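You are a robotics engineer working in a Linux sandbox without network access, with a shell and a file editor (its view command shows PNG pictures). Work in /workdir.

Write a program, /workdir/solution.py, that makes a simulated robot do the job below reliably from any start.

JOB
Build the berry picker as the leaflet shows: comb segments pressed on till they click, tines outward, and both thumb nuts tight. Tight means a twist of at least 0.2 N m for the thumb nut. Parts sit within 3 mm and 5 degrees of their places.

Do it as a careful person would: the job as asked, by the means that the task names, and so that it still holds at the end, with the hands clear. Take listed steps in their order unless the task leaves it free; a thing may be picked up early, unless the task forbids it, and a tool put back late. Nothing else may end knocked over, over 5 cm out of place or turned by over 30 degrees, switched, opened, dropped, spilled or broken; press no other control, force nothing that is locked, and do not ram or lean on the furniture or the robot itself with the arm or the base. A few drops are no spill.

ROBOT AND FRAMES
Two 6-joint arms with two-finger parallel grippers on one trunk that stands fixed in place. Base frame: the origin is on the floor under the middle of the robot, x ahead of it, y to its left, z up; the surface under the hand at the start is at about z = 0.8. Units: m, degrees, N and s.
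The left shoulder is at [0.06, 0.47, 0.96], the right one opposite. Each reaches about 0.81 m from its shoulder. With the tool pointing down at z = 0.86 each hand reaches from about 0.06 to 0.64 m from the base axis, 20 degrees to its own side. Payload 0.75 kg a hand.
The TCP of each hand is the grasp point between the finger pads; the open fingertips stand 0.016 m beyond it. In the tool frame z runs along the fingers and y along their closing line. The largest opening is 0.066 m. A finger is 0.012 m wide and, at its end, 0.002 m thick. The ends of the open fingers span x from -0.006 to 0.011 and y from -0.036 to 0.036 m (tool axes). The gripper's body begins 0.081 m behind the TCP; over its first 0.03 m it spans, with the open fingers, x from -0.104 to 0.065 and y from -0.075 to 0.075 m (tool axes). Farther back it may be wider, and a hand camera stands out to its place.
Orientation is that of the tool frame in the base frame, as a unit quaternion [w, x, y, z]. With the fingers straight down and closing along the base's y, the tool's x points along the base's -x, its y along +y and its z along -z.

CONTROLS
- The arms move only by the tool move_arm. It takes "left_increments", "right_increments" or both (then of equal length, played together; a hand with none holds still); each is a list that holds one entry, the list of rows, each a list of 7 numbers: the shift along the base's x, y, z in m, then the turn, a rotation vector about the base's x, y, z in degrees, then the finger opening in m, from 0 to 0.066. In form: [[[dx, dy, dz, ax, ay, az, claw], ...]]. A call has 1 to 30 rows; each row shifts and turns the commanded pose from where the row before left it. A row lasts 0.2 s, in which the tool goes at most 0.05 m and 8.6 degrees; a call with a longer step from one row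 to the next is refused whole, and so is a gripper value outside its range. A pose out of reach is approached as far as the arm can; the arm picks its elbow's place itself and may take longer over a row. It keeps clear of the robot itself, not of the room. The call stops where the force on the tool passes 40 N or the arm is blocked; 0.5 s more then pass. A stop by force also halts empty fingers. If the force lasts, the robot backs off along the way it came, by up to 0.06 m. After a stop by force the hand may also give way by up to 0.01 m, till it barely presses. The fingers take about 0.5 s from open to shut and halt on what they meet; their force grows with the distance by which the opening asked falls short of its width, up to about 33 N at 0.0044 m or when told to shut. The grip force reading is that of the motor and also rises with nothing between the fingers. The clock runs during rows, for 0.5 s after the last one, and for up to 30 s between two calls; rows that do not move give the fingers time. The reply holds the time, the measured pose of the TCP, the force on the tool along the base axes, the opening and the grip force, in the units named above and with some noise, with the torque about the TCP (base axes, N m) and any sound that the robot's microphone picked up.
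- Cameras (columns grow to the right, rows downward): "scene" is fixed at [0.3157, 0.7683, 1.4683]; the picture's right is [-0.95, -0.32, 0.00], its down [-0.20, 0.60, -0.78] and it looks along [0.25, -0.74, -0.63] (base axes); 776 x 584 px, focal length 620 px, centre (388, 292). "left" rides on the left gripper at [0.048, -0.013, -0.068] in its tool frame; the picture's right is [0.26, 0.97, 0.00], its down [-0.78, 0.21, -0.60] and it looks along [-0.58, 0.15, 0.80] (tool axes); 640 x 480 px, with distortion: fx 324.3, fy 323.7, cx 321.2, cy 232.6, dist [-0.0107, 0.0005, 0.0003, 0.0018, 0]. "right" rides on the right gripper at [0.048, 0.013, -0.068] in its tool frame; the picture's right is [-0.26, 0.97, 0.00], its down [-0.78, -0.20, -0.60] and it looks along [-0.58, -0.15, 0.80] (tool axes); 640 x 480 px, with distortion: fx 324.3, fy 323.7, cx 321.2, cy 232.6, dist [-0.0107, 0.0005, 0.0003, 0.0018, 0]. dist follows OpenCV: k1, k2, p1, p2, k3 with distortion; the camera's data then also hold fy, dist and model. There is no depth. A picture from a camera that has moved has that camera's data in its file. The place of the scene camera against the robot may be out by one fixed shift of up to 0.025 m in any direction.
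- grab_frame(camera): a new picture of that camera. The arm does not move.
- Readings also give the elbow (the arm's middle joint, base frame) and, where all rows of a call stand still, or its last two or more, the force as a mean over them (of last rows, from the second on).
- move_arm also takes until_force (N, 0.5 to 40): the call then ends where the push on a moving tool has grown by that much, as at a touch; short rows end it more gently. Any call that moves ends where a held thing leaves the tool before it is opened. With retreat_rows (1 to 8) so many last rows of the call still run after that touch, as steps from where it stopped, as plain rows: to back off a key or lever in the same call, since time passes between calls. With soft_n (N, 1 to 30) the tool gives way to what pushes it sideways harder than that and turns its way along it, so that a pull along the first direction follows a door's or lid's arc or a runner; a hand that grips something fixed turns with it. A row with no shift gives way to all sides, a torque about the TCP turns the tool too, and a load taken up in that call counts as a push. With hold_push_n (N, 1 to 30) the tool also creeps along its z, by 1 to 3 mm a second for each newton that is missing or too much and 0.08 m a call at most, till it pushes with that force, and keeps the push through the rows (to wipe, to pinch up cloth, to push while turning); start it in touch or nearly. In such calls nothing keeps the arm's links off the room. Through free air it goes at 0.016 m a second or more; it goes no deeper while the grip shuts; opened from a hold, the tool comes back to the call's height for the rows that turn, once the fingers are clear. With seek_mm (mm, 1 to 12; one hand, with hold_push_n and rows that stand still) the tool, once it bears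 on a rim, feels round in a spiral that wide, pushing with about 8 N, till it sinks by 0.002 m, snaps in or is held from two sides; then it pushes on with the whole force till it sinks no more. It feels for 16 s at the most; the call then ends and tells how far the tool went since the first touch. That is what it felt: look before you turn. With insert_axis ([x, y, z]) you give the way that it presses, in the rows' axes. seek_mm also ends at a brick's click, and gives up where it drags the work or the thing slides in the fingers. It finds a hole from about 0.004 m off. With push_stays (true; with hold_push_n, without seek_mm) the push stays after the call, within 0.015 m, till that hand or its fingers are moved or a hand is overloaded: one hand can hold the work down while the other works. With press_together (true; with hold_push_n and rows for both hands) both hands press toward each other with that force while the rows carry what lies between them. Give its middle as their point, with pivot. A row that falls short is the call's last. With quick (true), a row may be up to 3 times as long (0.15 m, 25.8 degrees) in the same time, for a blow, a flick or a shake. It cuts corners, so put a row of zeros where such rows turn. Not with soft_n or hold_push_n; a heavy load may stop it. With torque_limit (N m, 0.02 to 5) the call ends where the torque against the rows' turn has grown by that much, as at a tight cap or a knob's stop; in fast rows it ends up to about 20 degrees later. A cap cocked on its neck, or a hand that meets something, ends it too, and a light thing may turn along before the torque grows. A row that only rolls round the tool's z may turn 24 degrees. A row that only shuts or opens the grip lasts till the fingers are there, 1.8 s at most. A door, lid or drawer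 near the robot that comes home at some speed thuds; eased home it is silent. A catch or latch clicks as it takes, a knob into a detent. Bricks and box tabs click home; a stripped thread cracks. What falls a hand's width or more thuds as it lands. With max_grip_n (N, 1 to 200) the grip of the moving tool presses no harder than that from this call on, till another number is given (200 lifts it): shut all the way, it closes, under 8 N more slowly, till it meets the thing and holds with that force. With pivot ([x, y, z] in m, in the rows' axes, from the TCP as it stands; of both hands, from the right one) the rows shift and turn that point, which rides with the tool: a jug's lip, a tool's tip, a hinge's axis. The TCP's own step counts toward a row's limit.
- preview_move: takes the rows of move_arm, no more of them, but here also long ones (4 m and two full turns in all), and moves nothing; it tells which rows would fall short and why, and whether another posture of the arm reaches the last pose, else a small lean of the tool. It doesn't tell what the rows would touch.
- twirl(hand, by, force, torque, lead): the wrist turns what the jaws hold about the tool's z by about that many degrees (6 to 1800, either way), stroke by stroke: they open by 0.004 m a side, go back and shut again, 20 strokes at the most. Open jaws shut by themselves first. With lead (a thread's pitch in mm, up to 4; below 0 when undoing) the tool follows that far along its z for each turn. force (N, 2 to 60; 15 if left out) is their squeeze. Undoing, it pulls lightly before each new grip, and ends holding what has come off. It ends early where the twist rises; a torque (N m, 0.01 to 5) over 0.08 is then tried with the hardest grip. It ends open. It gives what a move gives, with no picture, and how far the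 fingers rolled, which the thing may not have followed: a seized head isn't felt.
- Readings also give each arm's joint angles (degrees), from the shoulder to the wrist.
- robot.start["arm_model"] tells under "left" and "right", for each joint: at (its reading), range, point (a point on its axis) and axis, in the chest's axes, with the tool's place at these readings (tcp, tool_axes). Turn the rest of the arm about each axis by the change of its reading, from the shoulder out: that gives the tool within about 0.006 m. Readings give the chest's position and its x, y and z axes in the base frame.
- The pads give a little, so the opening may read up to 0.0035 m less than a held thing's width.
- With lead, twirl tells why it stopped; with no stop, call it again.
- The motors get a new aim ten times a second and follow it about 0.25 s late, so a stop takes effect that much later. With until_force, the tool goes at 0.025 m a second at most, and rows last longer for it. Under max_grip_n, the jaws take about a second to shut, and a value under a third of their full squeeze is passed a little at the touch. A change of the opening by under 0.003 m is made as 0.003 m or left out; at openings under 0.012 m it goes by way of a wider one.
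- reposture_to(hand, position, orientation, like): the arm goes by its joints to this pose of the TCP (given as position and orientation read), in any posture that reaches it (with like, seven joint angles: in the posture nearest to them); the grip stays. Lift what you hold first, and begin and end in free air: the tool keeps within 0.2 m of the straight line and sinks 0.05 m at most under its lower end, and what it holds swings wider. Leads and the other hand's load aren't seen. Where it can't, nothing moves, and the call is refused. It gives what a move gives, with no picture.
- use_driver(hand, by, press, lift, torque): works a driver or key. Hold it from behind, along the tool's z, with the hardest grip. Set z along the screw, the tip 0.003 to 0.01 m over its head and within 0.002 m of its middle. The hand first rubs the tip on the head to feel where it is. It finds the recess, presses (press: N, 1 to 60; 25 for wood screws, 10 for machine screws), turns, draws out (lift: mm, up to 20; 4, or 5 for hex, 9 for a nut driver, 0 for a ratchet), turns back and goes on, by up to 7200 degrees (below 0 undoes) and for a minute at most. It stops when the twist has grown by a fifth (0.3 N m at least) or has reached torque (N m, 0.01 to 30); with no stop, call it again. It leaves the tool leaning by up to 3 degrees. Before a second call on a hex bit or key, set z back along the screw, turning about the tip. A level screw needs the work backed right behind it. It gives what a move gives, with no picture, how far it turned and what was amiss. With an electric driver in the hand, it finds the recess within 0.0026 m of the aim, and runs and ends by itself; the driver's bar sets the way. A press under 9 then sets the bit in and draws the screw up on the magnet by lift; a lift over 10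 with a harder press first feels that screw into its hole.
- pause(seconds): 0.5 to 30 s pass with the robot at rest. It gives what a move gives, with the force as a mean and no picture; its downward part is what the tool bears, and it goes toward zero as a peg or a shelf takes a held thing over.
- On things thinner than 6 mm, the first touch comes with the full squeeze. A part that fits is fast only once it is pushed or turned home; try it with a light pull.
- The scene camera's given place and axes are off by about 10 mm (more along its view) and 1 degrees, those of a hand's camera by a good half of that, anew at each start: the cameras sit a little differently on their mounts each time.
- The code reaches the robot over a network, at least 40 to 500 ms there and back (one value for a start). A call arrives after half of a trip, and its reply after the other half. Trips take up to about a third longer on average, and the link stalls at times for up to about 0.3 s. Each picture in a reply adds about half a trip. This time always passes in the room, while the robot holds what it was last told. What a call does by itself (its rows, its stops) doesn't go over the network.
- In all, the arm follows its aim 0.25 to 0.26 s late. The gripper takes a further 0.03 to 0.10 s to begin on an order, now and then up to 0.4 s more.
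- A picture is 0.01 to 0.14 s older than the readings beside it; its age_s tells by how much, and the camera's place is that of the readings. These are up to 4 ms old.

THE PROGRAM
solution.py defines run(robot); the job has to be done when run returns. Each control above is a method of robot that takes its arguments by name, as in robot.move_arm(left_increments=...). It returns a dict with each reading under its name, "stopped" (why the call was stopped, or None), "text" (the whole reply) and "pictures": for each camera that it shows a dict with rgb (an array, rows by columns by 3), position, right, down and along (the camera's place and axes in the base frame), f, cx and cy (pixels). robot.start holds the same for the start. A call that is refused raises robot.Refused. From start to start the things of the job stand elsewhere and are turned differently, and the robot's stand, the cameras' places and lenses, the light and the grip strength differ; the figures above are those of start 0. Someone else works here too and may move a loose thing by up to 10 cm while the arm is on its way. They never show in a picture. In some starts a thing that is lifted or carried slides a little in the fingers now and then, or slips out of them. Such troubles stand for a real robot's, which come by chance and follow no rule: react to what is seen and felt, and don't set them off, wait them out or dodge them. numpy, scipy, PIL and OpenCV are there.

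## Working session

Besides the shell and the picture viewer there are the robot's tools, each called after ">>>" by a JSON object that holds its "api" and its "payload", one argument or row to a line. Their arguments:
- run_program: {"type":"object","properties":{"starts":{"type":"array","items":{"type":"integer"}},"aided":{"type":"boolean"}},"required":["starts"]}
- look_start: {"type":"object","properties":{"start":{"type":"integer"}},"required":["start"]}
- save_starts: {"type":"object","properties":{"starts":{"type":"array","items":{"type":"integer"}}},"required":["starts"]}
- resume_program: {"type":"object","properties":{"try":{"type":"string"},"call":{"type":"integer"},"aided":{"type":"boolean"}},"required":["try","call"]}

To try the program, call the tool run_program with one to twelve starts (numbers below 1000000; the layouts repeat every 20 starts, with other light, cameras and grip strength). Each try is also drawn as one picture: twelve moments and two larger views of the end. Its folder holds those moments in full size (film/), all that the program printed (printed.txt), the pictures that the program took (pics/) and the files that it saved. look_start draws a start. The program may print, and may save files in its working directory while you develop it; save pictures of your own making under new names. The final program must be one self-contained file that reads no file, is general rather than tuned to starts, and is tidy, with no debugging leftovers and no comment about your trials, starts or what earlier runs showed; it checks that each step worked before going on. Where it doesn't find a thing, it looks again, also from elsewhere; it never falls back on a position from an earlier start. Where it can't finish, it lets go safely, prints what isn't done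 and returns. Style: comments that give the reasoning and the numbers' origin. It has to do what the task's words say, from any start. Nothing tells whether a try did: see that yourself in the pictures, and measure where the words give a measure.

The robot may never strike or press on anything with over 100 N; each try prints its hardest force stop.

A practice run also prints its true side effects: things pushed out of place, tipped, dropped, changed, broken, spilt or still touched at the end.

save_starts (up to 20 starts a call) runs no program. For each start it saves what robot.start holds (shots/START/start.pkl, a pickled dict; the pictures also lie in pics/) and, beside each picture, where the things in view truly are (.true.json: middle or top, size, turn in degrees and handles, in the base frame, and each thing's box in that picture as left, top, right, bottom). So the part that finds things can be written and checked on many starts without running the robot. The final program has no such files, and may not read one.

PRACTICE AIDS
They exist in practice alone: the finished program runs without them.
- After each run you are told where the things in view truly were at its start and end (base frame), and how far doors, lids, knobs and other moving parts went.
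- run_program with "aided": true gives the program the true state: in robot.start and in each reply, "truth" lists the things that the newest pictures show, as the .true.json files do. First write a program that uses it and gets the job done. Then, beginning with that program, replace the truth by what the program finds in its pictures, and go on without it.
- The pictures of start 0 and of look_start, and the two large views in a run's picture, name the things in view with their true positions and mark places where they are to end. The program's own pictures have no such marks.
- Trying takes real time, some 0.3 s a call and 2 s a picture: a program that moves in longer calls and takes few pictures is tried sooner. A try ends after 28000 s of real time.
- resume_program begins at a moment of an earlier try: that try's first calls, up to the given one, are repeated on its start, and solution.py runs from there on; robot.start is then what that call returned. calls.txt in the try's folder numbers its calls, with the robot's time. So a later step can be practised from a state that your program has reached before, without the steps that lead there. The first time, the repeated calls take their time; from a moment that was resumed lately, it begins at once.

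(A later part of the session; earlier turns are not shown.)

```bash
cd /workdir && cat src/d_arm.py src/e_plan.py
```

```text
# ---------------------------------------------------------------------------
# The arms. Joints are (waist, shoulder, elbow, forearm roll, wrist pitch, tool roll).
# Poses are kept in the work frame: that of the picker's floor where it was first seen.
# ---------------------------------------------------------------------------
UPPER = np.array([0.06, 0.0, 0.3])      # shoulder to elbow at rest, from arm_model
FOREARM, HAND = 0.3, 0.1998             # elbow to wrist, wrist to TCP
DOWN = np.diag([-1.0, 1.0, -1.0])       # the tool pointing down, its camera toward the robot
TIP = np.array([3.3, 0, 16]) * MM       # middle of the fingertips' edge in the tool frame
OPEN = 0.066
# A joint's aim has to lead it by the sag to carry the arm, and by the band on top of that to
# overcome its friction. Measured by stepping the arms to and fro, with the wrist 0.5 m out;
# the shoulder's figures grow with that distance, by the last two (per m).
SAG = np.array([0, -1.24, -0.52, 0, 0, 0]) * DEG
BAND = np.array([0.26, 0.76, 0.33, 0.12, 0.14, 0.26]) * DEG
SAG_GROWTH, BAND_GROWTH = -3.2 * DEG, 1.4 * DEG
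STIFFNESS = np.array([75, 150, 185, 38, 40, 25])    # N m for a radian of lead, from the same steps
# What is unknown about an arm before it has seen anything, as standard deviations after the
# manual's figures: six joint zeros, the camera's place on the hand, the robot's place.
ARM_DOUBT = np.r_[np.array([1, 1, 1, 2.5, 2.5, 4]) * DEG, [7 * MM] * 3, [0.6 * DEG] * 3,
                  np.array([15, 15, 8]) * MM, np.array([0.4, 0.4, 2]) * DEG]
# What these 18 numbers leave unexplained of a well-seen pose.
ARM_NOISE = spread(0.3, 0.1)


def finger_pieces(gap):
    """Corners (mm, tool frame) of the fingers' blades and of their thick roots."""
    blade = [(x, y, 16) for x in (-1.7, 8.3) for y in (0, 1.6)]
    neck = [(x, y, -25) for x in (-16.4, 16.4) for y in (4.1, 19.7)]
    root = [(x, y, z) for x in (-26, 26) for y in (4.1, 30) for z in (-43, -81)]
    return [(np.array(piece) + (0, gap / MM / 2, 0)) * (1, side, 1)
            for piece in (blade + neck, neck + root) for side in (-1, 1)]


def make_blades(gap):
    s = Shape()
    for piece in finger_pieces(gap)[:2]:
        s.lump(piece, BLACK, pitch=1.5)
    return s.done()


@functools.lru_cache(None)
def make_hand(gap):
    """All that rides with the tool, as one hand's camera shows the other hand."""
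    s = Shape()
    for piece in finger_pieces(gap):
        s.lump(piece, BLACK, pitch=4)
    s.box((-30, 27), (-75, 75), (-102, -81), BLACK, 8)       # the fingers' rail
    s.box((27, 64), (-25, 25), (-88, -60), BLACK, 8)         # the camera on its stalk
    s.box((-104, -30), (-23, 23), (-135, -97), BLACK, 8)     # the bracket opposite
    s.box((-32, 32), (-32, 32), (-230, -102), BLACK, 15)     # the wrist
    return s.done()


def glide(A, B, shift=10 * MM, turn=4 * DEG):
    """Poses on the straight way from A to B, in steps no longer than given."""
    way, swing = B[:3, 3] - A[:3, 3], rotvec(B @ inv(A))
    count = int(max(np.linalg.norm(way) / shift, np.linalg.norm(swing) / turn)) + 1
    return np.array([pose(A[:3, 3] + way * s, rot(swing * s) @ A[:3, :3])
                     for s in np.arange(1, count + 1) / count])


def joint_line(a, b):
    """Rows from a to b at about 0.2 m/s."""
    count = int(np.max(np.abs(b - a) / (np.array([4, 4, 5, 7, 7, 8]) * DEG))) + 1
    return list(np.linspace(a, b, count + 1)[1:])


class Trouble(Exception):
    """A step that did not work."""


class Missing(Trouble):
    def __init__(self, part):
        super().__init__('the %s is not where it was' % part.kind)
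        self.part = part


class Arm:
    def __init__(self, robot, name):
        self.robot, self.name = robot, name
        self.sign = -1 if name == 'left' else 1
        start = robot.start
        self.shoulder = np.add(start['chest position'], start['arm_model'][name]['point'][1])
        self.base = np.eye(4)
        self.errors, self.doubt, self.sightings = np.zeros(18), np.diag(ARM_DOUBT ** 2), []
        self.grip, self.load, self.clicked = OPEN, None, False
        self.hold = self.taken = None       # the load's pose in the tool frame: now, and when it was taken
        self.park = self.solve(pose((0.22, -self.sign * 0.33, 1.12), DOWN))     # high, by its own shoulder
        self.take_readings(start)
        self.mount = inv(self.chain(self.q)) @ Picture(start['pictures'][name]).told
        # The joints' aims, the way each last moved (-1, 0, 1), and the lead that was found missing.
        self.aim, self.way, self.bias = self.q, np.zeros(6), np.zeros(6)

    # ----- kinematics -----
    def chain(self, q, joints=False):
        """The tool's pose for joint angles q as the motors reckon it (and elbow and wrist)."""
        upper = rot(Z * self.sign * q[0]) @ rot(Y * q[1])
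        fore = upper @ rot(Y * q[2])
        wrist = fore @ rot(Z * self.sign * q[3]) @ rot(Y * q[4])
        elbow_at = self.shoulder + upper @ UPPER
        wrist_at = elbow_at + fore[:, 2] * FOREARM
        T = pose(wrist_at + wrist[:, 2] * HAND, wrist @ rot(Z * self.sign * q[5]))
        return (T, elbow_at, wrist_at) if joints else T

    def solve(self, T):
        """The inverse of chain, elbow up; T may be a stack of poses."""
        w = T[..., :3, 3] - HAND * T[..., :3, 2] - self.shoulder
        upper, crank = np.linalg.norm(UPPER), np.arctan2(UPPER[0], UPPER[2])
        heading = np.arctan2(w[..., 1], w[..., 0])
        bend = np.arccos(np.clip(((w ** 2).sum(-1) - upper ** 2 - FOREARM ** 2) / (2 * upper * FOREARM), -1, 1))
        lift = (np.arctan2(np.hypot(w[..., 0], w[..., 1]), w[..., 2])
                - np.arctan2(FOREARM * np.sin(bend), upper + FOREARM * np.cos(bend)))
        fore = Rotation.from_euler('ZY', np.stack([heading, lift + bend], -1).reshape(-1, 2)).as_matrix()
        M = np.swapaxes(fore, 1, 2).reshape(T[..., :3, :3].shape) @ T[..., :3, :3]
        return np.stack([self.sign * heading, lift - crank, bend + crank,
                         self.sign * np.arctan2(M[..., 1, 2], M[..., 0, 2]),
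                         np.arccos(np.clip(M[..., 2, 2], -1, 1)),
                         self.sign * np.arctan2(M[..., 2, 1], -M[..., 2, 0])], -1)

    def footing(self, errors=None):
        """The robot's base frame in the work frame."""
        return nudge(np.eye(4), (self.errors if errors is None else errors)[12:]) @ self.base

    def tool_at(self, q, errors=None):
        """Where the tool truly is when the motors read q."""
        errors = self.errors if errors is None else errors
        return self.footing(errors) @ self.chain(q + errors[:6])

    def lens(self, errors=None):
        """Where the camera truly is in the tool frame."""
        return nudge(self.mount, (self.errors if errors is None else errors)[6:12])

    def joints_for(self, T):
        return self.solve(inv(self.footing()) @ T) - self.errors[:6]

    @property
    def tool(self):
        return self.tool_at(self.q)

    # ----- learning the arm's errors from pictures -----
    def expect(self, q, T, errors=None):
        """A pose in the camera's axes: of the work frame at joint angles q, else of the tool."""
        camera = self.lens(errors) if q is None else self.tool_at(q, errors) @ self.lens(errors)
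        return inv(camera) @ T

    def slopes(self, q, T):
        here = self.expect(q, T)
        return np.array([between(here, self.expect(q, T, self.errors + step)) for step in np.eye(18) * 1e-5]).T / 1e-5

    def doubt_of(self, q, T):
        J = self.slopes(q, T)
        return J @ self.doubt @ J.T + ARM_NOISE

    def learn(self, q, T, found):
        """Takes in that a thing at the known pose T was found thus in a picture."""
        damp = np.linalg.inv(np.eye(6) + found.info @ ARM_NOISE)
        self.sightings.append((q, T, found.T, damp @ found.info, damp @ found.pull))
        for _ in range(3):
            info = np.diag(ARM_DOUBT ** -2.0)
            pull = -info @ self.errors
            for q, T, seen, weight, lean in self.sightings:
                J = self.slopes(q, T)
                info += J.T @ weight @ J
                pull += J.T @ (lean - weight @ between(seen, self.expect(q, T)))
            self.doubt = np.linalg.inv(info)
            self.errors = self.errors + self.doubt @ pull

    # ----- moving -----
    def aim_for(self, q, way):
        farther = np.hypot(*(self.chain(q, joints=True)[2] - self.shoulder)[:2]) - 0.5
        aim = q + SAG + way * BAND + self.bias
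        aim[1] += farther * (SAG_GROWTH + way[1] * BAND_GROWTH)
        return aim

    def take_readings(self, reply):
        w, x, y, z = reply[self.name + '_orientation']
        self.q = self.solve(pose(reply[self.name + '_position'], Rotation.from_quat([x, y, z, w]).as_matrix()))
        self.gap = reply[self.name + '_finger_gap']
        self.clicked |= 'snap' in reply['text'] or 'click' in reply['text']
        self.reply = reply

    def check_load(self):
        """Even the thinnest part, the gate, keeps the fingers 3 mm apart."""
        if self.load and self.gap < 1.2 * MM:
            part, self.load, self.grip = self.load, None, 0.02
            part.T = self.tool @ self.hold
            say('DROPPED', part.kind, part.T[:3, 3])
            raise Missing(part)

    def anchor(self, q):
        """Goes to q by absolute pose, after which the commanded pose is known exactly."""
        T = self.chain(q)
        x, y, z, w = Rotation.from_matrix(T[:3, :3]).as_quat()
        try:
            self.take_readings(self.robot.reposture_to(
                hand=self.name, position=T[:3, 3].tolist(), orientation=[w, x, y, z],
                like=np.insert(q / DEG, 2, 0).tolist()))
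            self.aim = np.array(q)
            if self.reply['stopped']: say('ANCHOR STOPPED', brief(self.reply))
        except self.robot.Refused as e:
            say('ANCHOR REFUSED', e)
            self.play([q] * 2)
        self.way = np.zeros(6)
        self.check_load()

    def play(self, aims):
        """Sends joint aims as rows; tells whether all of them were played."""
        rows, last = [], self.chain(self.aim)
        for T in map(self.chain, aims):
            for step in glide(last, T, 49 * MM, 8.5 * DEG):
                rows.append([*(step[:3, 3] - last[:3, 3]), *rotvec(step @ inv(last)) / DEG, self.grip])
                last = step
        rows = np.round(rows, 6).tolist()
        for i in range(0, len(rows), 30):
            try:
                self.take_readings(self.robot.move_arm(**{self.name + '_increments': [rows[i:i + 30]]}))
                cut_short = self.reply['stopped'] or any('out of reach' in key for key in self.reply)
                if cut_short: say('STOPPED', brief(self.reply), self.reply[self.name + '_wrist_force'])
            except self.robot.Refused as e:
                say('REFUSED', e)
                cut_short = True
            if cut_short:
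                self.aim = self.q
                return False
        self.aim = np.array(aims[-1])
        return True

    def send(self, aims):
        """Like play. A stop leaves the commanded pose unknown, so the arm is anchored where it is."""
        played = self.play(aims)
        if not played:
            self.anchor(self.aim_for(self.q, np.zeros(6)))
        self.check_load()
        return played

    def jacobian(self, q, point=(0, 0, 0)):
        """How a point of the tool shifts and the tool turns, in the work frame, with each joint."""
        here = self.tool_at(q)
        near = [self.tool_at(q + step) for step in np.eye(6) * 1e-5]
        return np.array([np.r_[apply(T, point) - apply(here, point), rotvec(T @ inv(here))] for T in near]).T / 1e-5

    def aims_along(self, path):
        last, aims = self.q, []
        for q in path:
            moves = np.abs(q - last) > 0.05 * DEG
            self.way = np.where(moves, np.sign(q - last), self.way)
            last = np.where(moves, q, last)
            aims.append(self.aim_for(last, self.way))
        return aims

    def follow(self, path, rest=1):
        """Takes the joints along a path, each aim leading by the joint's band."""
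        aims = self.aims_along(path)
        return self.send(aims + aims[-1:] * rest)

    def line(self, T, shift=15 * MM, turn=6 * DEG, rest=1):
        return self.follow(self.joints_for(glide(self.tool, T, shift, turn)), rest)

    def ramp(self, T, point, drift=(0, 0), roll=0.03 * DEG):
        """The way down to T, as a function that gives the tool's pose at a height above it.

        A joint at rest may be anywhere within its band, but one that slides trails its aim by a
        known amount. So the tool also tilts a little as it comes down, about a point of its own,
        just enough to keep the waist and the elbow sliding (by roll and 0.06 degrees a mm).
        drift is a sideways offset for each unit of height, to pass a neighbour."""
        J, up = self.jacobian(self.joints_for(T), point), np.r_[drift, 1]
        plain = np.linalg.solve(J, np.r_[up, 0, 0, 0])
        rates = plain[0] + np.copysign(roll / MM, plain[0]), min(plain[2], -0.06 * DEG / MM)
        tilt = J[3:] @ np.linalg.solve(np.vstack([J[[0, 1, 2, 5]], np.eye(6)[[0, 2]]]), np.r_[up, 0, rates])
        pivot = apply(T, point)

        def at(height):
            turn = rot(tilt * max(height, 0))
            return pose(pivot - turn @ pivot + (up if height > 0 else Z) * height, turn) @ T
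        return at

    def sliding(self, ramp):
        return np.sign(self.joints_for(ramp(1 * MM)) - self.joints_for(ramp(3 * MM)))

    def poise(self, ramp, height):
        """Goes to a height on a ramp. Rows add up small errors, so it ends by absolute pose."""
        top = ramp(height)
        if np.linalg.norm(top[:3, 3] - self.tool[:3, 3]) > 4 * MM:
            self.line(top, shift=8 * MM, rest=0)
        self.anchor(self.aim_for(self.joints_for(top), -self.sliding(ramp)))

    def come_down(self, ramp, top, bottom, step=2 * MM):
        """Slides down a ramp between two heights."""
        self.way = self.sliding(ramp)
        aims = [self.aim_for(self.joints_for(ramp(h)), self.way)
                for h in np.linspace(top, bottom, int((top - bottom) / step) + 2)]
        return self.send(aims + aims[-1:] * 2)

    def adapt(self, T, gain=0.7):
        """After a free slide to T. Some of the miss is chance, so not all of it is made good."""
        self.bias = np.clip(self.bias + gain * (self.joints_for(T) - self.q), -1.5 * DEG, 1.5 * DEG)

    def lead_for(self, q, force, point):
        """What the aims need to press straight down. A command that merely lay lower would push
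        sideways as well, so each joint gets the lead for its share of the load."""
        return self.jacobian(q, point)[:3].T @ (-Z * force) / STIFFNESS

    def push(self, force, point):
        """Presses down from where the tool is."""
        lead = self.lead_for(self.q, force, point)
        self.way = np.where(np.abs(lead) > 0.2 * BAND, np.sign(lead), 0)
        return self.send(np.linspace(self.aim, self.aim_for(self.q, self.way) + lead, 4)[[1, 2, 3, 3, 3]])
< truncated lines 309-326 >
...ce(0, 1, 9)[:, None, None, None]
            points = apply(inv(self.lens()), (piece * share + piece[:, None] * (1 - share)).reshape(-1, 3) * MM)
            points = points[points[:, 2] > 6 * MM]
            pixels = points[:, :2] / points[:, 2:] * picture.f + picture.centre
            cv2.fillConvexPoly(mask, cv2.convexHull(np.round(pixels).astype(np.int32)), 1)
        picture.free = cv2.dilate(mask, np.ones((2 * margin + 1,) * 2, np.uint8)) == 0


# ---------------------------------------------------------------------------
# Planning: which hand takes a part how, and which way it goes.
# ---------------------------------------------------------------------------
class Part:
    def __init__(self, kind, T):
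        self.kind, self.shape, self.T = kind, SHAPES[kind], T
        self.seat = None        # its pose on the floor, once it is built in
        self.turns = 0.0        # how far a nut has been screwed on


# Places to pinch, in mm: the closing axis, the width there, a point midway between the pads,
# how far the fingertips reach past that point, and a price for being off the part's middle.
# The tips stay above a comb's tines and above the bar's underside, where the combs will be.
PINCHES = dict(
    comb=[(X, 22, (0, 0, 12.5), 5, 0), (Y, 17, (0, 0, 9), 5, 0.3)],
    bar=[(X, 19.6, (0, y, 25), 4, (y / 40) ** 2) for y in (-40, -20, 0, 20, 40)],
    side=[(Y, 13, (x, 0, z), 10, ((x - 5) / 45) ** 2) for x, z in ((-45, 43), (-12, 51), (0, 51), (28, 51))],
    back=[(X, 12, (0, y, 51), 10, (y / 35) ** 2) for y in (-30, -15, 0, 15, 30)],
    gate=[(X, 7.8, (0, y, 48), 12, (y / 35) ** 2) for y in (-30, -15, 0, 15, 30)],
    lid=[(Y, 22, (x, 0, 41.5), 10, (x / 25) ** 2) for x in (-20, 0, 20)],
    nut=[(X, 26, (0, 0, 10), 6, 0)])
ELBOW_LEAST = 29 * DEG      # any straighter, and the elbow no longer follows its aim
TILT_MOST = 50 * DEG        # any more, and the camera or the bracket meets the board
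STOPOVER_RISE = 0.03
TRAVEL_HEIGHT = 0.08        # over all that may lie about unseen; the racks' walls end at 68 mm


class Grasp:
    """A way to hold a part: the tool's pose in the part's frame."""

    def __init__(self, axis, width, point, depth, price, lean):
        along = rot(axis * lean * DEG) @ -Z
        turn = np.c_[np.cross(axis, along), axis, along]
        depth -= 4 * abs(np.sin(lean * DEG))   # the tips' edge is 10 mm long, so its corner dips in a lean
        self.T = pose(np.array(point) * MM + along * depth * MM - turn @ TIP, turn)
        self.point, self.width, self.price, self.lean = np.array(point) * MM, width * MM, price, lean
        self.opening = round(self.width + 14 * MM, 3)


@functools.lru_cache(None)
def grasps_of(kind):
    """All grasps in which the hand does not run into the part itself."""
    grasps = [Grasp(side * axis, *rest, lean) for axis, *rest in PINCHES[kind] for side in (-1, 1)
              for lean in (*range(-45, 46, 5), *range(60, 301, 15))]
    return [g for g in grasps if clearance(make_hand(g.opening), g.T, SHAPES[kind], np.eye(4)) > 1 * MM]


@functools.lru_cache(None)
def twins(kind):
    return np.array([pose(turn=rot(Z * 2 * np.pi * i / SYMMETRY[kind])) for i in range(SYMMETRY[kind])])


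def strain(arm, tools, tilt_most=TILT_MOST):
    """How ill a stack of tool poses suits an arm; inf if it cannot take them."""
    q = arm.joints_for(tools)
    tilt = np.arccos(np.clip(-tools[..., 2, 2], -1, 1))
    low = np.array([-100 * DEG, -60 * DEG, ELBOW_LEAST, -100 * DEG, 15 * DEG, -168 * DEG])
    high = np.array([100, 66, 145, 100, 121, 168]) * DEG
    cost = (tilt / (22 * DEG)) ** 2 + (np.maximum(50 * DEG - q[..., 2], 0) / (14 * DEG)) ** 2
    return np.where(((q > low) & (q < high)).all(-1) & (tilt < tilt_most), cost, np.inf)


def room(shape, T, parts):
    return min(clearance(shape, T, part.shape, part.T) for part in parts)


def arm_room(arm, q, gap, parts):
    """The least room round the hand and the forearm at joint angles q."""
    tool, elbow, wrist = arm.chain(q + arm.errors[:6], joints=True)
    footing = arm.footing()
    forearm = apply(footing, np.linspace(elbow, wrist, 8))
    tall = [p.shape.distance(apply(inv(p.T), forearm), 0.1) - 35 * MM for p in parts if p.kind == 'surroundings']
    return min([room(make_hand(gap), footing @ tool, parts), *tall])


class Station:
    """A pose in which a part is picked up or put down, and the poses on its way down to it."""

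    def __init__(self, kind, T, parts, way=None):
        self.kind, self.T, self.parts = kind, T, parts
        way = way or [shifted(T, Z * STOPOVER_RISE)]
        self.way = np.array([*way, *glide(way[-1], shifted(T, Z * 10 * MM), 30 * MM)])
        self.known = {}

    def strains(self, arm):
        """For each grasp and each twin pose of the part."""
        holds = twins(self.kind)[None] @ np.array([g.T for g in grasps_of(self.kind)])[:, None]
        return np.max([strain(arm, T @ holds) for T in (self.T, *self.way[:-1:2])], axis=0)

    def best(self, arm, grasp, strains):
        """The least cost of a grasp here, tight places counted in, and the part's twin pose for it."""
        if (arm, grasp) not in self.known:
            best = np.inf, None
            for i in np.argsort(strains):
                if strains[i] >= best[0]:
                    break
                twin = twins(self.kind)[i]
                cost = strains[i] + self.tightness(arm, grasp.opening, twin @ grasp.T)
                if cost < best[0]:
                    best = cost, self.T @ twin
            self.known[arm, grasp] = best
        return self.known[arm, grasp]

    def tightness(self, arm, opening, hold):
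        # The fingertips come near the board and the neighbours by design; the rest of the hand
        # is judged on the way down as well, where it wants more room.
        low = arm_room(arm, arm.joints_for(self.T @ hold), opening, self.parts)
        if low < 0.3 * MM:
            return np.inf
        high = min(arm_room(arm, q, opening, self.parts) for q in arm.joints_for(self.way @ hold))
        return np.inf if high < 2.5 * MM else 0.3 * soft(low, 3 * MM, 0) + 2 * soft(high, 9 * MM, 2 * MM)


def way_in(kind, T):
    return [T @ flat(x * MM, 0, z * MM, yaw * DEG) for x, z, yaw in WAYS_IN[kind]]


class Carry:
    """One hand takes a part from one pose to another."""

    def __init__(self, arm, grasp, start, end, cost):
        self.arm, self.grasp, self.start, self.end, self.cost = arm, grasp, start, end, cost


def plan_carry(arms, start, end, limit=np.inf):
    """The cheapest carry from one station to another, or None."""
    grasps, offers, best = grasps_of(start.kind), [], None
    for arm in arms:
        a, b = start.strains(arm), end.strains(arm)
        hopes = a.min(1) + b.min(1) + [g.price for g in grasps]
        offers += [(hopes[i], arm, grasps[i], a[i], b[i]) for i in np.flatnonzero(hopes < limit)]
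    for hope, arm, grasp, a, b in sorted(offers, key=lambda offer: offer[0]):
        if hope >= limit:
            break
        at_end, end_pose = end.best(arm, grasp, b)
        if at_end < limit:
            at_start, start_pose = start.best(arm, grasp, a)
            if at_start + at_end + grasp.price < limit:
                limit = at_start + at_end + grasp.price
                best = Carry(arm, grasp, start_pose, end_pose, limit)
    return best


def varied_grasps(arms, station):
    """For each arm and each lean the cheapest grasp that suits a station, as (cost, arm, grasp)."""
    grasps, found = grasps_of(station.kind), {}
    for arm in arms:
        strains = station.strains(arm)
        hopes = strains.min(1) + [g.price for g in grasps]
        for i in np.argsort(hopes)[:np.isfinite(hopes).sum()]:
            key = arm, *grasps[i].T[:3, 1:3].round(2).ravel()
            if key not in found and grasps[i].lean % 10 == 0:
                cost = station.best(arm, grasps[i], strains[i])[0] + grasps[i].price
                if cost < np.inf:
                    found[key] = cost, arm, grasps[i]
    return list(found.values())


def free_spots(shape, board, parts):
    """Poses all over the board for a part, with the room that each has (seen from above)."""
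    cell, half = 2 * MM, SHAPES['board'].high[:2]
    free = np.ones((2 * half / cell).astype(int), np.uint8)
    for part in parts:
        if part.kind != 'board':
            for corners in part.shape.corners:
                cells = (apply(inv(board) @ part.T, corners)[:, :2] + half) / cell
                cv2.fillConvexPoly(free, cv2.convexHull(np.round(cells[:, ::-1]).astype(np.int32)), 0)
    distance = cv2.distanceTransform(free, cv2.DIST_L2, 5) * cell
    spots = np.array([flat(x, y, 0, yaw) for yaw in np.arange(0, 2 * np.pi, 20 * DEG)
                      for x in np.arange(-0.195, 0.15, 0.015) for y in np.arange(-0.3, 0.31, 0.015)])
    footprint = np.array(list(itertools.product(*[np.linspace(low, high, int((high - low) / 0.012) + 2)
                                                  for low, high in zip(shape.low[:2], shape.high[:2])])))
    points = np.swapaxes(spots[:, :2, :2] @ footprint.T, 1, 2) + spots[:, None, :2, 3]
    on_board = (np.abs(points) < half - 4 * MM).all((1, 2))
    cells = ((points[on_board] + half) / cell).astype(int)
    return board @ spots[on_board], distance[cells[..., 0], cells[..., 1]].min(1)


def plan_stopover(arms, start, end, board, keep_off=(), limit=np.inf):
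    """A carry to a free spot on the board from which a second carry gets to the end station
    (if there is one). Returns the cost of both and the first carry."""
    spots, rooms = free_spots(SHAPES[start.kind], board, [*start.parts, *keep_off])
    spots, rooms = spots[rooms > 12 * MM], rooms[rooms > 12 * MM]
    extras = 1.5 * np.linalg.norm(spots[:, :3, 3] - start.T[:3, 3], axis=1) + 1.5 * soft(rooms, 30 * MM, 12 * MM)
    hopes = extras
    for station in (start, end) if end else (start,):
        hopes = hopes + np.min([cost + strain(arm, shifted(spots @ grasp.T, Z * STOPOVER_RISE))
                                for cost, arm, grasp in varied_grasps(arms, station)]
                               + [np.full(len(spots), np.inf)], axis=0)
    best = None
    for tried, i in enumerate(np.argsort(hopes)[:80]):
        if hopes[i] >= limit or (best and tried >= 10):
            break
        stop = Station(start.kind, spots[i], start.parts)
        first = plan_carry(arms, start, stop, limit - extras[i])
        second = first and end and plan_carry(arms, stop, end, limit - extras[i] - first.cost)
        if first and (second or not end):
            limit, best = extras[i] + first.cost + (second.cost if end else 0), first
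    return limit, best


NUT_OPENING = 0.042


def plan_strokes(arms, T, parts):
    """How to turn a nut at T: an arm, a grasp, and the first and last angle of a clockwise stroke.

    An upright tool seldom reaches that far, so the hand leans and swings round the rod."""
    angles, best, plan = -np.arange(48) * 15 * DEG, np.inf, None
    for arm, grasp in itertools.product(arms, [g for g in grasps_of('nut') if g.T[0, 1] > 0]):
        tools = np.array([T @ flat(0, 0, 0, angle) @ grasp.T for angle in angles])
        costs, q = strain(arm, tools), arm.joints_for(tools)
        for i in np.flatnonzero(costs[:24] < best):
            costs[[i, i + 24]] += np.interp(arm_room(arm, q[i], NUT_OPENING, parts) / MM, (1.9, 2, 5), (1e3, 3, 0))
        for first, count in itertools.product(range(24), range(3, 13)):
            span = slice(first, first + count + 1)
            cost = costs[span].max() + 24 / count
            if cost < min(best, 1e3) and np.abs(np.diff(q[span], axis=0)).max() < 40 * DEG:
                best, plan = cost, (arm, grasp, angles[first], angles[first + count])
    return plan


def viewpoint(arm, target, eye, parts, up):
    """Joint angles with the camera at eye and the target in its picture, or None.
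    up is how far above the picture's middle, in focal lengths; the fingertips are at about 0.2."""
    lens, ray = arm.lens(), unit(target - eye)
    square = Rotation.align_vectors([ray], [lens[:3, :3] @ unit(np.array([0, -up, 1]))])[0].as_matrix()
    turns = [rot(ray * roll) @ square for roll in np.arange(0, 360, 10) * DEG]
    tools = np.array([pose(eye - turn @ lens[:3, 3], turn) for turn in turns])
    q = arm.joints_for(tools)
    costs = strain(arm, tools, 75 * DEG) + ((q - arm.q) ** 2).sum(1) / 4
    for i in np.argsort(costs)[:np.isfinite(costs).sum()]:
        if arm_room(arm, q[i], OPEN, parts) > 15 * MM:
            return q[i]
    return None


def raised(arm, q, height, aslant=False):
    """Joint angles with the tool at least that high, drawn in as far as the reach demands.
    It rises straight, or aslant: back along its fingers."""
    T = arm.tool_at(q)
    if T[2, 3] >= height:
        return q
    way = T[:3, 2] / min(T[2, 2], -0.7) if aslant else Z
    T[:3, 3] += np.r_[way[:2], 1] * (height - T[2, 3])
    inward = unit((apply(arm.footing(), arm.shoulder) - T[:3, 3]) * (1, 1, 0))
    while arm.joints_for(T)[2] < min(q[2], 45 * DEG) - 0.1 * DEG:
        T = shifted(T, inward * 4 * MM)
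    return arm.joints_for(T)


def plan_way(arm, goal, parts):
    """Rows of joint angles from where the arm is to the goal, as low as is safe; or None."""
    gap = round(max(arm.gap, arm.grip), 3)
    riders = [(make_hand(gap), np.eye(4))] + ([(arm.load.shape, arm.hold)] if arm.load else [])
    corners = np.vstack([apply(T, shape.hull) for shape, T in riders])

    def room_at(q):
        tool = arm.tool_at(q)
        return min([arm_room(arm, q, gap, parts)] + [room(shape, tool @ T, parts) for shape, T in riders[1:]])

    def straight(a, b):
        return list(arm.joints_for(glide(arm.tool_at(a), arm.tool_at(b), 30 * MM)))

    ends = [(apply(arm.tool_at(q), corners), room_at(q)) for q in (arm.q, goal)]
    for leave, arrive, height in itertools.product((False, True), (False, True), (0, *np.arange(0.06, 0.37, 0.025))):
        stops = [arm.q, raised(arm, arm.q, height, leave), raised(arm, goal, height, arrive), goal]
        legs = [line(a, b) for line, a, b in zip((straight, joint_line, straight), stops, stops[1:]) if a is not b]
        rows = [q for leg in legs for q in leg]
        for q in [q for a, b in zip([arm.q] + rows, rows) for q in np.linspace(a, b, 3)[1:]]:
            points = apply(arm.tool_at(q), corners)
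            aside = [np.linalg.norm((points - there)[:, :2], axis=1).max() for there, _ in ends]
            # Near its ends a way need not have more room than they have.
            wanted = min(12 * MM, *[least - 1 * MM + 0.1 * far for far, (_, least) in zip(aside, ends)])
            if (min(aside) > 60 * MM and points[:, 2].min() < TRAVEL_HEIGHT) or room_at(q) < wanted:
                break
        else:
            # The arm lags a quarter of a second, so it waits at the corners.
            return [q for leg in legs for q in leg + leg[-1:]][:-1]
    return None
```

```bash
cd /workdir && sed -n 305,332p src/d_arm.py; cat src/f_find.py src/g_bench.py
```

```text
        """Presses down from where the tool is."""
        lead = self.lead_for(self.q, force, point)
        self.way = np.where(np.abs(lead) > 0.2 * BAND, np.sign(lead), 0)
        return self.send(np.linspace(self.aim, self.aim_for(self.q, self.way) + lead, 4)[[1, 2, 3, 3, 3]])

    def relax(self):
        self.way = np.zeros(6)
        return self.send(np.linspace(self.aim, self.aim_for(self.q, self.way), 3)[[1, 2, 2]])

    # ----- seeing -----
    def photo(self):
        picture = Picture(self.robot.grab_frame(camera=self.name)['pictures'][self.name])
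        picture.q, picture.gap = self.solve(picture.told @ inv(self.mount)), self.gap
        picture.arm, picture.camera = self, self.tool_at(picture.q) @ self.lens()
        self.mask_fingers(picture)
        return picture

    def mask_fingers(self, picture, margin=3):
        mask = np.zeros(picture.free.shape, np.uint8)
        for piece in finger_pieces(picture.gap):
            # Points all over the piece, as some of its corners lie behind the lens.
            share = np.linspace(0, 1, 9)[:, None, None, None]
            points = apply(inv(self.lens()), (piece * share + piece[:, None] * (1 - share)).reshape(-1, 3) * MM)
            points = points[points[:, 2] > 6 * MM]
            pixels = points[:, :2] / points[:, 2:] * picture.f + picture.centre
            cv2.fillConvexPoly(mask, cv2.convexHull(np.round(pixels).astype(np.int32)), 1)
        picture.free = cv2.dilate(mask, np.ones((2 * margin + 1,) * 2, np.uint8)) == 0


# ---------------------------------------------------------------------------
# Searching: pictures are laid onto level planes, where the top edges of an
# upright part look the same from everywhere and can be matched by a stencil.
# ---------------------------------------------------------------------------
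CELL = 2 * MM
HEADINGS = np.arange(16) * np.pi / 8


@functools.lru_cache(None)
def stencil(shape):
    """A shape's edges from straight above: points, the headings out of the shape, and their stuff."""
    eye = Z * 100.0
    points, out, _, seen = shape.outline(eye)
    keep = seen & (np.abs(shape.tangents[:, 2]) < 0.3) & (shape.stuff != HOLE) & ~shape.hides(points, eye)
    if WOOD in shape.stuff:
        keep &= shape.stuff != METAL    # the floor's pegs are too fine for the cells
    keep = np.flatnonzero(keep)[::max(keep.sum() // 60, 1)]
    return points[keep], np.arctan2(out[keep, 1], out[keep, 0]), shape.stuff[keep]


class Overhead:
    """Several pictures of a square or oblong of the work frame."""

    def __init__(self, pictures, middle, half):
        axes = [np.arange(m - h, m + h, CELL) for m, h in zip(middle, half)]
        self.grid = np.stack(np.meshgrid(*axes, indexing='ij'), -1)
        self.pictures, self.known = pictures, {}

    def edges(self, level, stuff):
        """For each heading and cell, how much the pictures show an edge of that stuff there."""
        if (level, stuff) not in self.known:
            points = np.dstack([self.grid, np.full(self.grid.shape[:2], level)])
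            total = np.zeros((len(HEADINGS), *points.shape[:2]), np.float32)
            weights = np.full(points.shape[:2], 0.02, np.float32)
            for picture in self.pictures:
                local = apply(inv(picture.camera), points)
                pixels = picture.project(local)
                steep = (picture.camera[2, 3] - level) / np.linalg.norm(local, axis=2)
                weight = np.float32(steep ** 3 * (picture.shows(pixels, 6) & (local[..., 2] > 0.03) & (steep > 0.45)))
                column, row, columns, rows = cv2.boundingRect(np.uint8(weight > 0))
                if min(rows, columns) > 2:
                    box = np.s_[row:row + rows, column:column + columns]
                    total[:, box[0], box[1]] += weight[box] * edges_by_heading(picture.sample(pixels[box]), stuff)
                    weights += weight
            self.known[level, stuff] = np.uint8(255 * total / weights)
        return self.known[level, stuff]

    def greenness(self, T):
        """The most that any picture shows of the green board along either side of a slot at T."""
        most = 0
        for picture, y in itertools.product(self.pictures, (-13, 13)):
            pixels = picture.project(apply(inv(picture.camera) @ T, np.linspace((-35, y, 6), (35, y, 6), 15) * MM))
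            u, v, _ = hues(picture.sample(pixels[None])[0])
            most = max(most, np.mean(picture.shows(pixels) & (u < -0.03) & (v - u > 0.14)))
        return most

    def search(self, shape, height, most, symmetry=1):
        """The likeliest poses of a shape that stands at a height, the best first, with their scores."""
        points, headings, stuff = stencil(shape)
        levels = np.round((points[:, 2] + height) / (3 * MM)) * 3 * MM
        rim = int(np.linalg.norm(points[:, :2], axis=1).max() / CELL) + 1
        maps = {key: np.pad(self.edges(*key), ((0, 0), (rim, rim), (rim, rim))) for key in set(zip(levels, stuff))}
        # Each of the outline's four sides has to be there, or any long edge would pass for a part.
        sides = np.where(stuff == TINE, 4, np.rint(headings / (np.pi / 2)) % 4)
        sides = [np.flatnonzero(sides == side) for side in np.unique(sides)]
        rows, columns = self.grid.shape[:2]
        best, best_yaw = np.zeros((2, rows, columns), np.float32)
        for yaw in np.arange(0, 360 / symmetry, 3) * DEG:
            cells = np.rint((points @ rot(Z * yaw).T)[:, :2] / CELL).astype(int) + rim
            bins = np.rint((headings + yaw) / HEADINGS[1]).astype(int) % len(HEADINGS)
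            score = np.ones((rows, columns), np.float32)
            for side in sides:
                total = np.zeros((rows, columns), np.uint16)
                for i in side:
                    total += maps[levels[i], stuff[i]][bins[i], cells[i, 0]:, cells[i, 1]:][:rows, :columns]
                score *= total * np.float32(0.9 / 255 / len(side)) + np.float32(0.1)
            best_yaw[score > best] = yaw
            best = np.maximum(best, score)
        best, found = best ** (1 / len(sides)), []
        for _ in range(most):
            cell = np.unravel_index(best.argmax(), best.shape)
            found.append((best[cell], flat(*self.grid[cell], height, best_yaw[cell])))
            best[np.linalg.norm(self.grid - self.grid[cell], axis=2) < 12 * MM] = 0
        return found


def edges_by_heading(colour, stuff):
    u, v, light = hues(colour)
    if stuff == BLACK:      # a comb's head is about as bright as the board, but grey instead of green
        green = (v - u) / 2
        board = np.clip(np.percentile(green, 75), 0.09, 0.2)
        filled = soft(np.abs(green + 0.125 - board), 0.06, 0.025) * soft(light, 5.4, 5.15) * soft(np.abs(u), 0.25, 0.15)
    elif stuff == RED:      # a wall's top often borders on its own flank
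        filled = soft(u, 0.35, 0.55)
    along_x, along_y = (cv2.Sobel(colour, cv2.CV_32F, *order) / 8 for order in ((0, 1), (1, 0)))
    xx, yy, xy = (along_x ** 2).sum(2), (along_y ** 2).sum(2), (along_x * along_y).sum(2)
    heading = 0.5 * np.arctan2(2 * xy, xx - yy)
    contrast = (xx + yy) / (4.0 + 0.06 * colour.mean(2)) ** 2
    rows, columns = np.indices(heading.shape, np.float32)

    def beside(image):
        return (cv2.remap(image, columns + step * np.sin(heading), rows + step * np.cos(heading),
                          cv2.INTER_LINEAR, borderMode=cv2.BORDER_REPLICATE) for step in (-1.5, 1.5))
    agree = np.cos(heading - np.float32(HEADINGS)[:, None, None])
    if stuff in (BLACK, RED):
        behind, ahead = beside(np.float32(filled))
        suits = np.where(agree > 0, behind * (1 - 0.4 * ahead), ahead * (1 - 0.4 * behind))
        contrast *= 4
    else:
        behind, ahead = beside(colour)
        suits = np.where(agree > 0, likeness(stuff, behind, ahead), likeness(stuff, ahead, behind))
    return contrast / (1 + contrast) * suits * soft(np.abs(agree), 0.86, 0.97)


def resting(shape, T, board):
    """The pose in which a part settles from T: on the board, on the table, or across the board's edge."""
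    T = flat(*T[:2, 3], 0, yaw_of(T))
    points = np.vstack([np.linspace(corners, corners[::-1], 25).reshape(-1, 3) for corners in shape.corners]
                       + [shape.probes])
    over_board = (np.abs(apply(inv(board) @ T, points)[:, :2]) < SHAPES['board'].high[:2]).all(1)
    ground = np.where(over_board, 0, SHAPES['board'].low[2])
    # Its middle sinks as low as it can, by a shift and two small tilts, with no point underground.
    lift = np.c_[np.ones(len(points)), points[:, 1], -points[:, 0]]
    z, *tilt = linprog((1, 0, 0), -lift, points[:, 2] - ground, bounds=(-0.25, 0.25)).x
    return nudge(T, np.r_[0, 0, z, tilt, 0])


# ---------------------------------------------------------------------------
# What is where: keeping track of the parts in the hands' pictures.
# ---------------------------------------------------------------------------
# Shares of edge points met. A part in its place gives 0.45 to 0.8, in deep shade down to 0.3;
# a wrong place gives 0.2, seldom more.
GOOD_FIT, FAIR_FIT = 0.45, 0.28
SEARCH_FIT = 0.37       # the best of many wrong places scores higher than a single one
STOCK = dict({kind: len(seats) for kind, seats in SEATS.items()}, board=1)
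# Where each hand looks straight down, on its own side of the floor: together they see all of the board twice.
SURVEY = np.array([(0.1, 0.18, 0), (-0.1, 0.12, 0), (-0.08, 0.32, 0), (0.08, 0.3, 0)])


class Bench:
    def __init__(self, robot):
        self.robot = robot
        self.arms = [Arm(robot, 'left'), Arm(robot, 'right')]
        self.floor, self.board = Part('floor', np.eye(4)), None
        self.parts = [self.floor]
        self.chance = np.random.default_rng(0)
        for arm in self.arms:   # till the floor is found, the work frame is where both hands reach well
            arm.base = pose((-0.45, 0, -0.81))

    def besides(self, *parts):
        return [p for p in self.parts if p not in parts and all(p is not arm.load for arm in self.arms)]

    def built(self):
        return [p for p in self.parts if p.seat is not None]

    def loose(self, *kinds):
        return [p for p in self.besides() if p.kind in (kinds or SEATS) and p.seat is None]

    def lacking(self, kind):
        return STOCK[kind] - sum(p.kind == kind for p in self.parts)

    def assembly(self):
        """The floor with all that is built on it, as one shape."""
        shape = Shape()
        shape.add(self.floor.shape, np.eye(4))
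        for part in self.built():
            shape.add(part.shape, part.seat)
        return shape.done()

    def move_floor(self, T):
        self.floor.T = flat(*T[:2, 3], 0, yaw_of(T))
        for part in self.built():
            part.T = self.floor.T @ part.seat

    def in_the_way(self, arm, picture, shape, T, leave_out):
        """The things that may hide some of a shape at T (camera's axes), as fit wants them."""
        back = inv(arm.tool_at(picture.q) @ arm.lens())
        things = [(p.shape, back @ p.T) for p in self.besides(*leave_out) if p.kind not in ('board', 'surroundings')]
        if arm.load and arm.load not in leave_out:
            things.append((arm.load.shape, inv(arm.lens()) @ arm.hold))
        middle = apply(T, shape.middle)

        def may_hide(other, U):
            at = apply(U, other.middle)
            share = np.clip(at @ middle / (middle @ middle), 0, 1)
            return np.linalg.norm(at - share * middle) < other.span + share * shape.span
        return [thing for thing in things if may_hide(*thing)]

    def sight(self, arm, picture, shape, T, doubt, leave_out):
        """Fits a shape that is expected at T. Adds to the fit its pose in the work frame: as this
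        arm sees it from here (seen), and with the camera's share of the difference taken off (true)."""
        guess, both = arm.expect(picture.q, T), doubt + arm.doubt_of(picture.q, T)
        found = fit(picture, shape, guess, both, self.in_the_way(arm, picture, shape, guess, leave_out))
        step = between(guess, found.T)
        found.seen, found.true = nudge(T, step), nudge(T, doubt @ np.linalg.solve(both, step))
        return found

    def sight_floor(self, arm, picture, shift=1.5, turn=0.8):
        """Follows the floor, which lies loose, with what is built on it.
        Returns its pose as this arm sees it from here, or None."""
        shape, built, fits = self.assembly(), self.built(), []
        for widen in (1, 4):
            doubt = spread((shift * widen, shift * widen, 0.01), (0.01, 0.01, turn * widen))
            fits.append(self.sight(arm, picture, shape, self.floor.T, doubt, [self.floor, *built]))
            note('floor', fits[-1], between(self.floor.T, fits[-1].seen))
            if fits[-1].score > GOOD_FIT:
                break
        found = fits[-1] if fits[-1].score > fits[0].score + 0.08 else fits[0]
        if found.score < FAIR_FIT or found.count < 40:
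            return None
        self.move_floor(found.true)
        return found.seen

    def sight_loose(self, arm, picture, part, shift=4.0, turn=4.0):
        """Follows a part that lies about. Returns its pose as this arm sees it, or None."""
        found = self.sight(arm, picture, part.shape, part.T, on_level(part.T, shift, turn), [part])
        note(part.kind, found, between(part.T, found.seen))
        if found.score < FAIR_FIT:
            return None
        part.T = found.true
        return found.seen

    def sight_load(self, arm, picture):
        """Checks how the part sits between the fingers; tells whether it has been seen there.

        One camera tells little along its line of sight, so the hold found at the picking stands
        until the part has plainly slid down the pads or turned on them."""
        A = adjoint(inv(arm.taken) @ pose(TIP - Z * 4 * MM))
        guess = inv(arm.lens()) @ arm.taken
        kept, slid = (fit(picture, arm.load.shape, guess, A @ doubt @ A.T) for doubt in (
            spread((0.3, 0.15, 0.3), (0.25, 0.4, 0.25)), spread((1.0, 0.15, 4.0), (0.25, 6.0, 0.25))))
        note('held ' + arm.load.kind, kept, between(guess, kept.T))
        if slid.score > kept.score + 0.05: note('     slid?', slid, between(guess, slid.T))
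        if slid.score > max(kept.score + 0.2, GOOD_FIT):
            say('   SLID')
            arm.hold = arm.taken = arm.lens() @ slid.T
        elif kept.score > FAIR_FIT:
            arm.hold = arm.lens() @ kept.T
        return max(kept.score, slid.score) > FAIR_FIT

    def go(self, arm, q):
        """Takes an arm to joint angles q round all that is known to stand about."""
        for other in self.arms:
            if other is not arm and np.abs(other.q - other.park).max() > 5 * DEG:
                self.travel(other, other.park)
        self.travel(arm, q)

    def travel(self, arm, q):
        arm.bias = np.zeros(6)
        way = plan_way(arm, q, self.besides())
        if way is None:
            raise Trouble('no free way for the %s arm' % arm.name)
        if not arm.follow(way, rest=2):
            raise Trouble('the %s arm was stopped on its way' % arm.name)

    def look(self, arm, target, offset, up=0.35):
        """A picture of a point from an offset to it, or from as near there as the arm reaches."""
        inward = unit((apply(arm.footing(), arm.shoulder) - target) * (1, 1, 0))
        for shift in (*np.arange(0, 0.21, 0.02), -0.05, -0.1):
            q = viewpoint(arm, target, target + offset + inward * shift, self.besides(), up)
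            if q is not None:
                self.go(arm, q)
                return arm.photo()
        return None

    def look_at_floor(self, arm, distance, heading, elevation, target=Z * 0.02):
        """heading counts in degrees from the arm's shoulder toward the robot's middle."""
        inward = unit((apply(arm.footing(), arm.shoulder) - target) * (1, 1, 0))
        level = rot(Z * -arm.sign * heading * DEG) @ inward
        return self.look(arm, target, distance * (level * np.cos(elevation * DEG) + Z * np.sin(elevation * DEG)))

    def learn_fingers(self, arm, picture):
        """The fingers in a picture tell where the camera sits on the hand."""
        picture.free[:] = True
        guess, doubt = arm.expect(None, np.eye(4)), arm.doubt_of(None, np.eye(4))
        found = fit(picture, make_blades(picture.gap), guess, doubt)
        found = fit(picture, make_blades(picture.gap), found.T, doubt / 10 + ARM_NOISE)
        note('blades', found, between(guess, found.T))
        if found.score > 0.4:
            arm.learn(None, np.eye(4), found)
        arm.mask_fingers(picture)
        picture.camera = arm.tool_at(picture.q) @ arm.lens()

    def learn_floor(self, arm, picture):
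        found = fit(picture, self.floor.shape, arm.expect(picture.q, self.floor.T), arm.doubt_of(picture.q, self.floor.T))
        note('learn floor', found, between(arm.expect(picture.q, self.floor.T), found.T))
        if found.score < GOOD_FIT or found.count < 150:
            return False
        arm.learn(picture.q, self.floor.T, found)
        return True

    def find_floor(self, arm, picture):
        """Searches a picture for the floor, and ties the arm's work frame to it."""
        self.learn_fingers(arm, picture)
        fits = []
        for _, T in Overhead([picture], (0, 0), (0.35, 0.5)).search(self.floor.shape, 0, 4):
            for quarter in range(4):     # its outline is all but square; the pegs tell its front
                guess = inv(picture.camera) @ T @ flat(0, 0, 0, quarter * np.pi / 2)
                sight = unit(inv(guess)[:3, 3])
                doubt = spread(3, 3)
                doubt[:3, :3] += np.outer(sight, sight) * (15 * MM) ** 2
                found = fit(picture, self.floor.shape, guess, doubt)
                fits.append(fit(picture, self.floor.shape, found.T, doubt / 4))
        found = max(fits, key=lambda f: f.score * min(f.count, 300))
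        say('   floor search', np.array([f.score for f in fits]), found.count)
        if found.score < GOOD_FIT or found.count < 150:
            return False
        T = picture.camera @ found.T
        arm.base = inv(flat(*T[:3, 3], yaw_of(T))) @ arm.base
        arm.learn(picture.q, np.eye(4), found)
        return True

    def calibrate(self, arm):
        """Learns an arm's errors from views of the floor all round. Returns the pictures."""
        unlearnt = arm.base, arm.errors, arm.doubt
        for heading, aside in ((20, 0), (-30, 0), (50, 0), (0, 0.2), (0, -0.2), (10, 0)):
            (arm.base, arm.errors, arm.doubt), arm.sightings = unlearnt, []
            pictures, agreed = [self.look_at_floor(arm, 0.32, heading, 58, Y * aside)], 0
            if not pictures[0] or not self.find_floor(arm, pictures[0]):
                continue
            for i, view in enumerate(((-10, 38), (-60, 42), (40, 38), (85, 45))):
                arm.grip = OPEN if i % 2 else 0.04
                picture = self.look_at_floor(arm, 0.25, *view)
                if picture:
                    self.learn_fingers(arm, picture)
                    agreed += self.learn_floor(arm, picture)
                    pictures.append(picture)
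                if i == 1 and not agreed:
                    break
            if agreed >= 2:
                return pictures
        raise Trouble('the floor of the picker is nowhere to be seen')

    def look_down(self, target, arm=None):
        """A picture from above. No two are taken from quite the same place, so that a second
        look has other shadows and glare."""
        arm = arm or self.arms[int(apply(inv(self.arms[0].footing()), target)[1] < 0)]
        arm.grip = arm.grip if arm.load else OPEN
        return self.look(arm, target * (1, 1, 0), Z * 0.34 + self.chance.uniform(-0.02, 0.02, 3), up=0.1)

    def confirm(self, pictures, shape, T, leave_out=()):
        """Fits a guess in the three pictures that show it best. Returns its score and its pose."""
        def worth(picture):
            guess = inv(picture.camera) @ T
            others = self.in_the_way(picture.arm, picture, shape, guess, leave_out)
            return len(visible_edges(picture, shape, guess, others)[0]) * picture.camera[2, 3] / (guess[:3, 3] ** 2).sum()
        worths = np.array([worth(picture) for picture in pictures])
        views = [pictures[i] for i in np.argsort(-worths)[:3] if worths[i] > 0.4 * worths.max()]
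        scores = []
        for picture, shift in [(p, 3.0) for p in views[:1]] + [(p, 0.7) for p in views[::-1]]:
            doubt = on_level(T, shift, shift * MM / max(shape.span, 0.06) / DEG)
            found = self.sight(picture.arm, picture, shape, T, doubt, leave_out)
            scores.append(found.score)
            T = found.true if found.score > FAIR_FIT else T
        return np.mean(scores[1:] or [0]), T

    def finds_of(self, overhead, kind):
        """Places where a kind of thing seems to be, as (merit, kind, pose)."""
        shape, finds = SHAPES[kind], []
        for height in (4 * MM,) if kind in SLOTS else (0,) if kind == 'board' else (0, -12 * MM):
            for likely, T in overhead.search(shape, height, self.lacking(kind) + 4, SYMMETRY[kind]):
                T[2, 3] = 0
                if kind in SLOTS and overhead.greenness(T @ SLOTS[kind]) < 0.3:
                    guesses = [shifted(T, -Z * SLOTS[kind][2, 3])]
                else:
                    settled = resting(shape, T, self.board.T) if self.board else T
                    guesses = [T] * (height >= 0) + [settled] * (not np.allclose(settled, T, atol=1 * MM))
                for guess in guesses:
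                    score, T = self.confirm(overhead.pictures, shape, guess)
                    if score > SEARCH_FIT:
                        finds.append((score + likely / 2, kind, T))
        return finds

    def discover(self, pictures, middle=(0, 0), half=(0.3, 0.52)):
        """Searches pictures for the things that are not accounted for. A side and a back look much
        alike, so all kinds of part compete for each place."""
        overhead = Overhead([picture for picture in pictures if picture], middle, half)
        for kinds in (['board'], SEATS) if overhead.pictures else ():
            finds = [find for kind in filter(self.lacking, kinds) for find in self.finds_of(overhead, kind)]
            for merit, kind, T in sorted(finds, key=lambda find: -find[0]):
                if self.lacking(kind) and not any(overlap(SHAPES[kind], T, p.shape, p.T)
                                                  for p in self.besides() if p.kind in ('floor', *SEATS)):
                    say('found', kind, '%.2f' % merit, (T[:3, 3] / MM).round(), round(yaw_of(T) / DEG), round(tilt_of(T) / DEG))
                    self.take_in(Part(kind, T))
                else: say('      no', kind, '%.2f' % merit, (T[:3, 3] / MM).round(), round(yaw_of(T) / DEG), round(tilt_of(T) / DEG))

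    def take_in(self, part):
        self.parts.append(part)
        if part.kind == 'board':
            self.board, part.T = part, flat(*part.T[:2, 3], 0, wrap(2 * yaw_of(part.T)) / 2)
            self.parts.append(Part('surroundings', part.T))
        elif part.kind in SLOTS and part.T[2, 3] > 3 * MM:
            self.parts.append(Part('rack', part.T @ SLOTS[part.kind]))

    def get_ready(self):
        """Finds the floor, learns both arms' errors by it, and takes stock."""
        pictures = []
        for arm in self.arms:
            arm.anchor(arm.park)
        for arm in self.arms:
            arm.base = self.arms[0].footing()
            pictures += self.calibrate(arm)
            for target in SURVEY * (1, -arm.sign, 1):
                picture = self.look_down(target, arm)
                if picture:
                    self.learn_floor(arm, picture)
                    pictures.append(picture)
        for picture in pictures:
            picture.camera = picture.arm.tool_at(picture.q) @ picture.arm.lens()
        self.discover(pictures)
        for _ in range(2):
            if any(map(self.lacking, STOCK)):
                self.survey()
        if not self.board:
            raise Trouble('the board is nowhere to be seen')

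    def survey(self):
        self.discover([self.look_down(target + self.chance.uniform(-0.04, 0.04, 3), arm)
                       for arm in self.arms for target in SURVEY * (1, -arm.sign, 1)])

    def find_again(self, part):
        """Searches for a part round the place where it was, and then everywhere."""
        middle = part.T[:3, 3]
        if part is not self.floor and part in self.parts:
            self.parts.remove(part)
        pictures = [self.look_down(middle + rot(Z * angle * DEG) @ X * 0.05) for angle in (60, 180, 300)]
        if part is not self.floor:
            self.discover(pictures, middle[:2], (0.22, 0.22))
            return self.survey() if self.lacking(part.kind) else None
        pictures, shape = [picture for picture in pictures if picture], self.assembly()
        score, T = max((self.confirm(pictures, shape, T, [part, *self.built()])
                        for _, T in Overhead(pictures, middle[:2], (0.26, 0.26)).search(shape, 0, 6)),
                       key=lambda find: find[0])
        say('floor again', score, between(part.T, T) / SC)
        if score < FAIR_FIT:
            raise Missing(part)
        self.move_floor(T)
```

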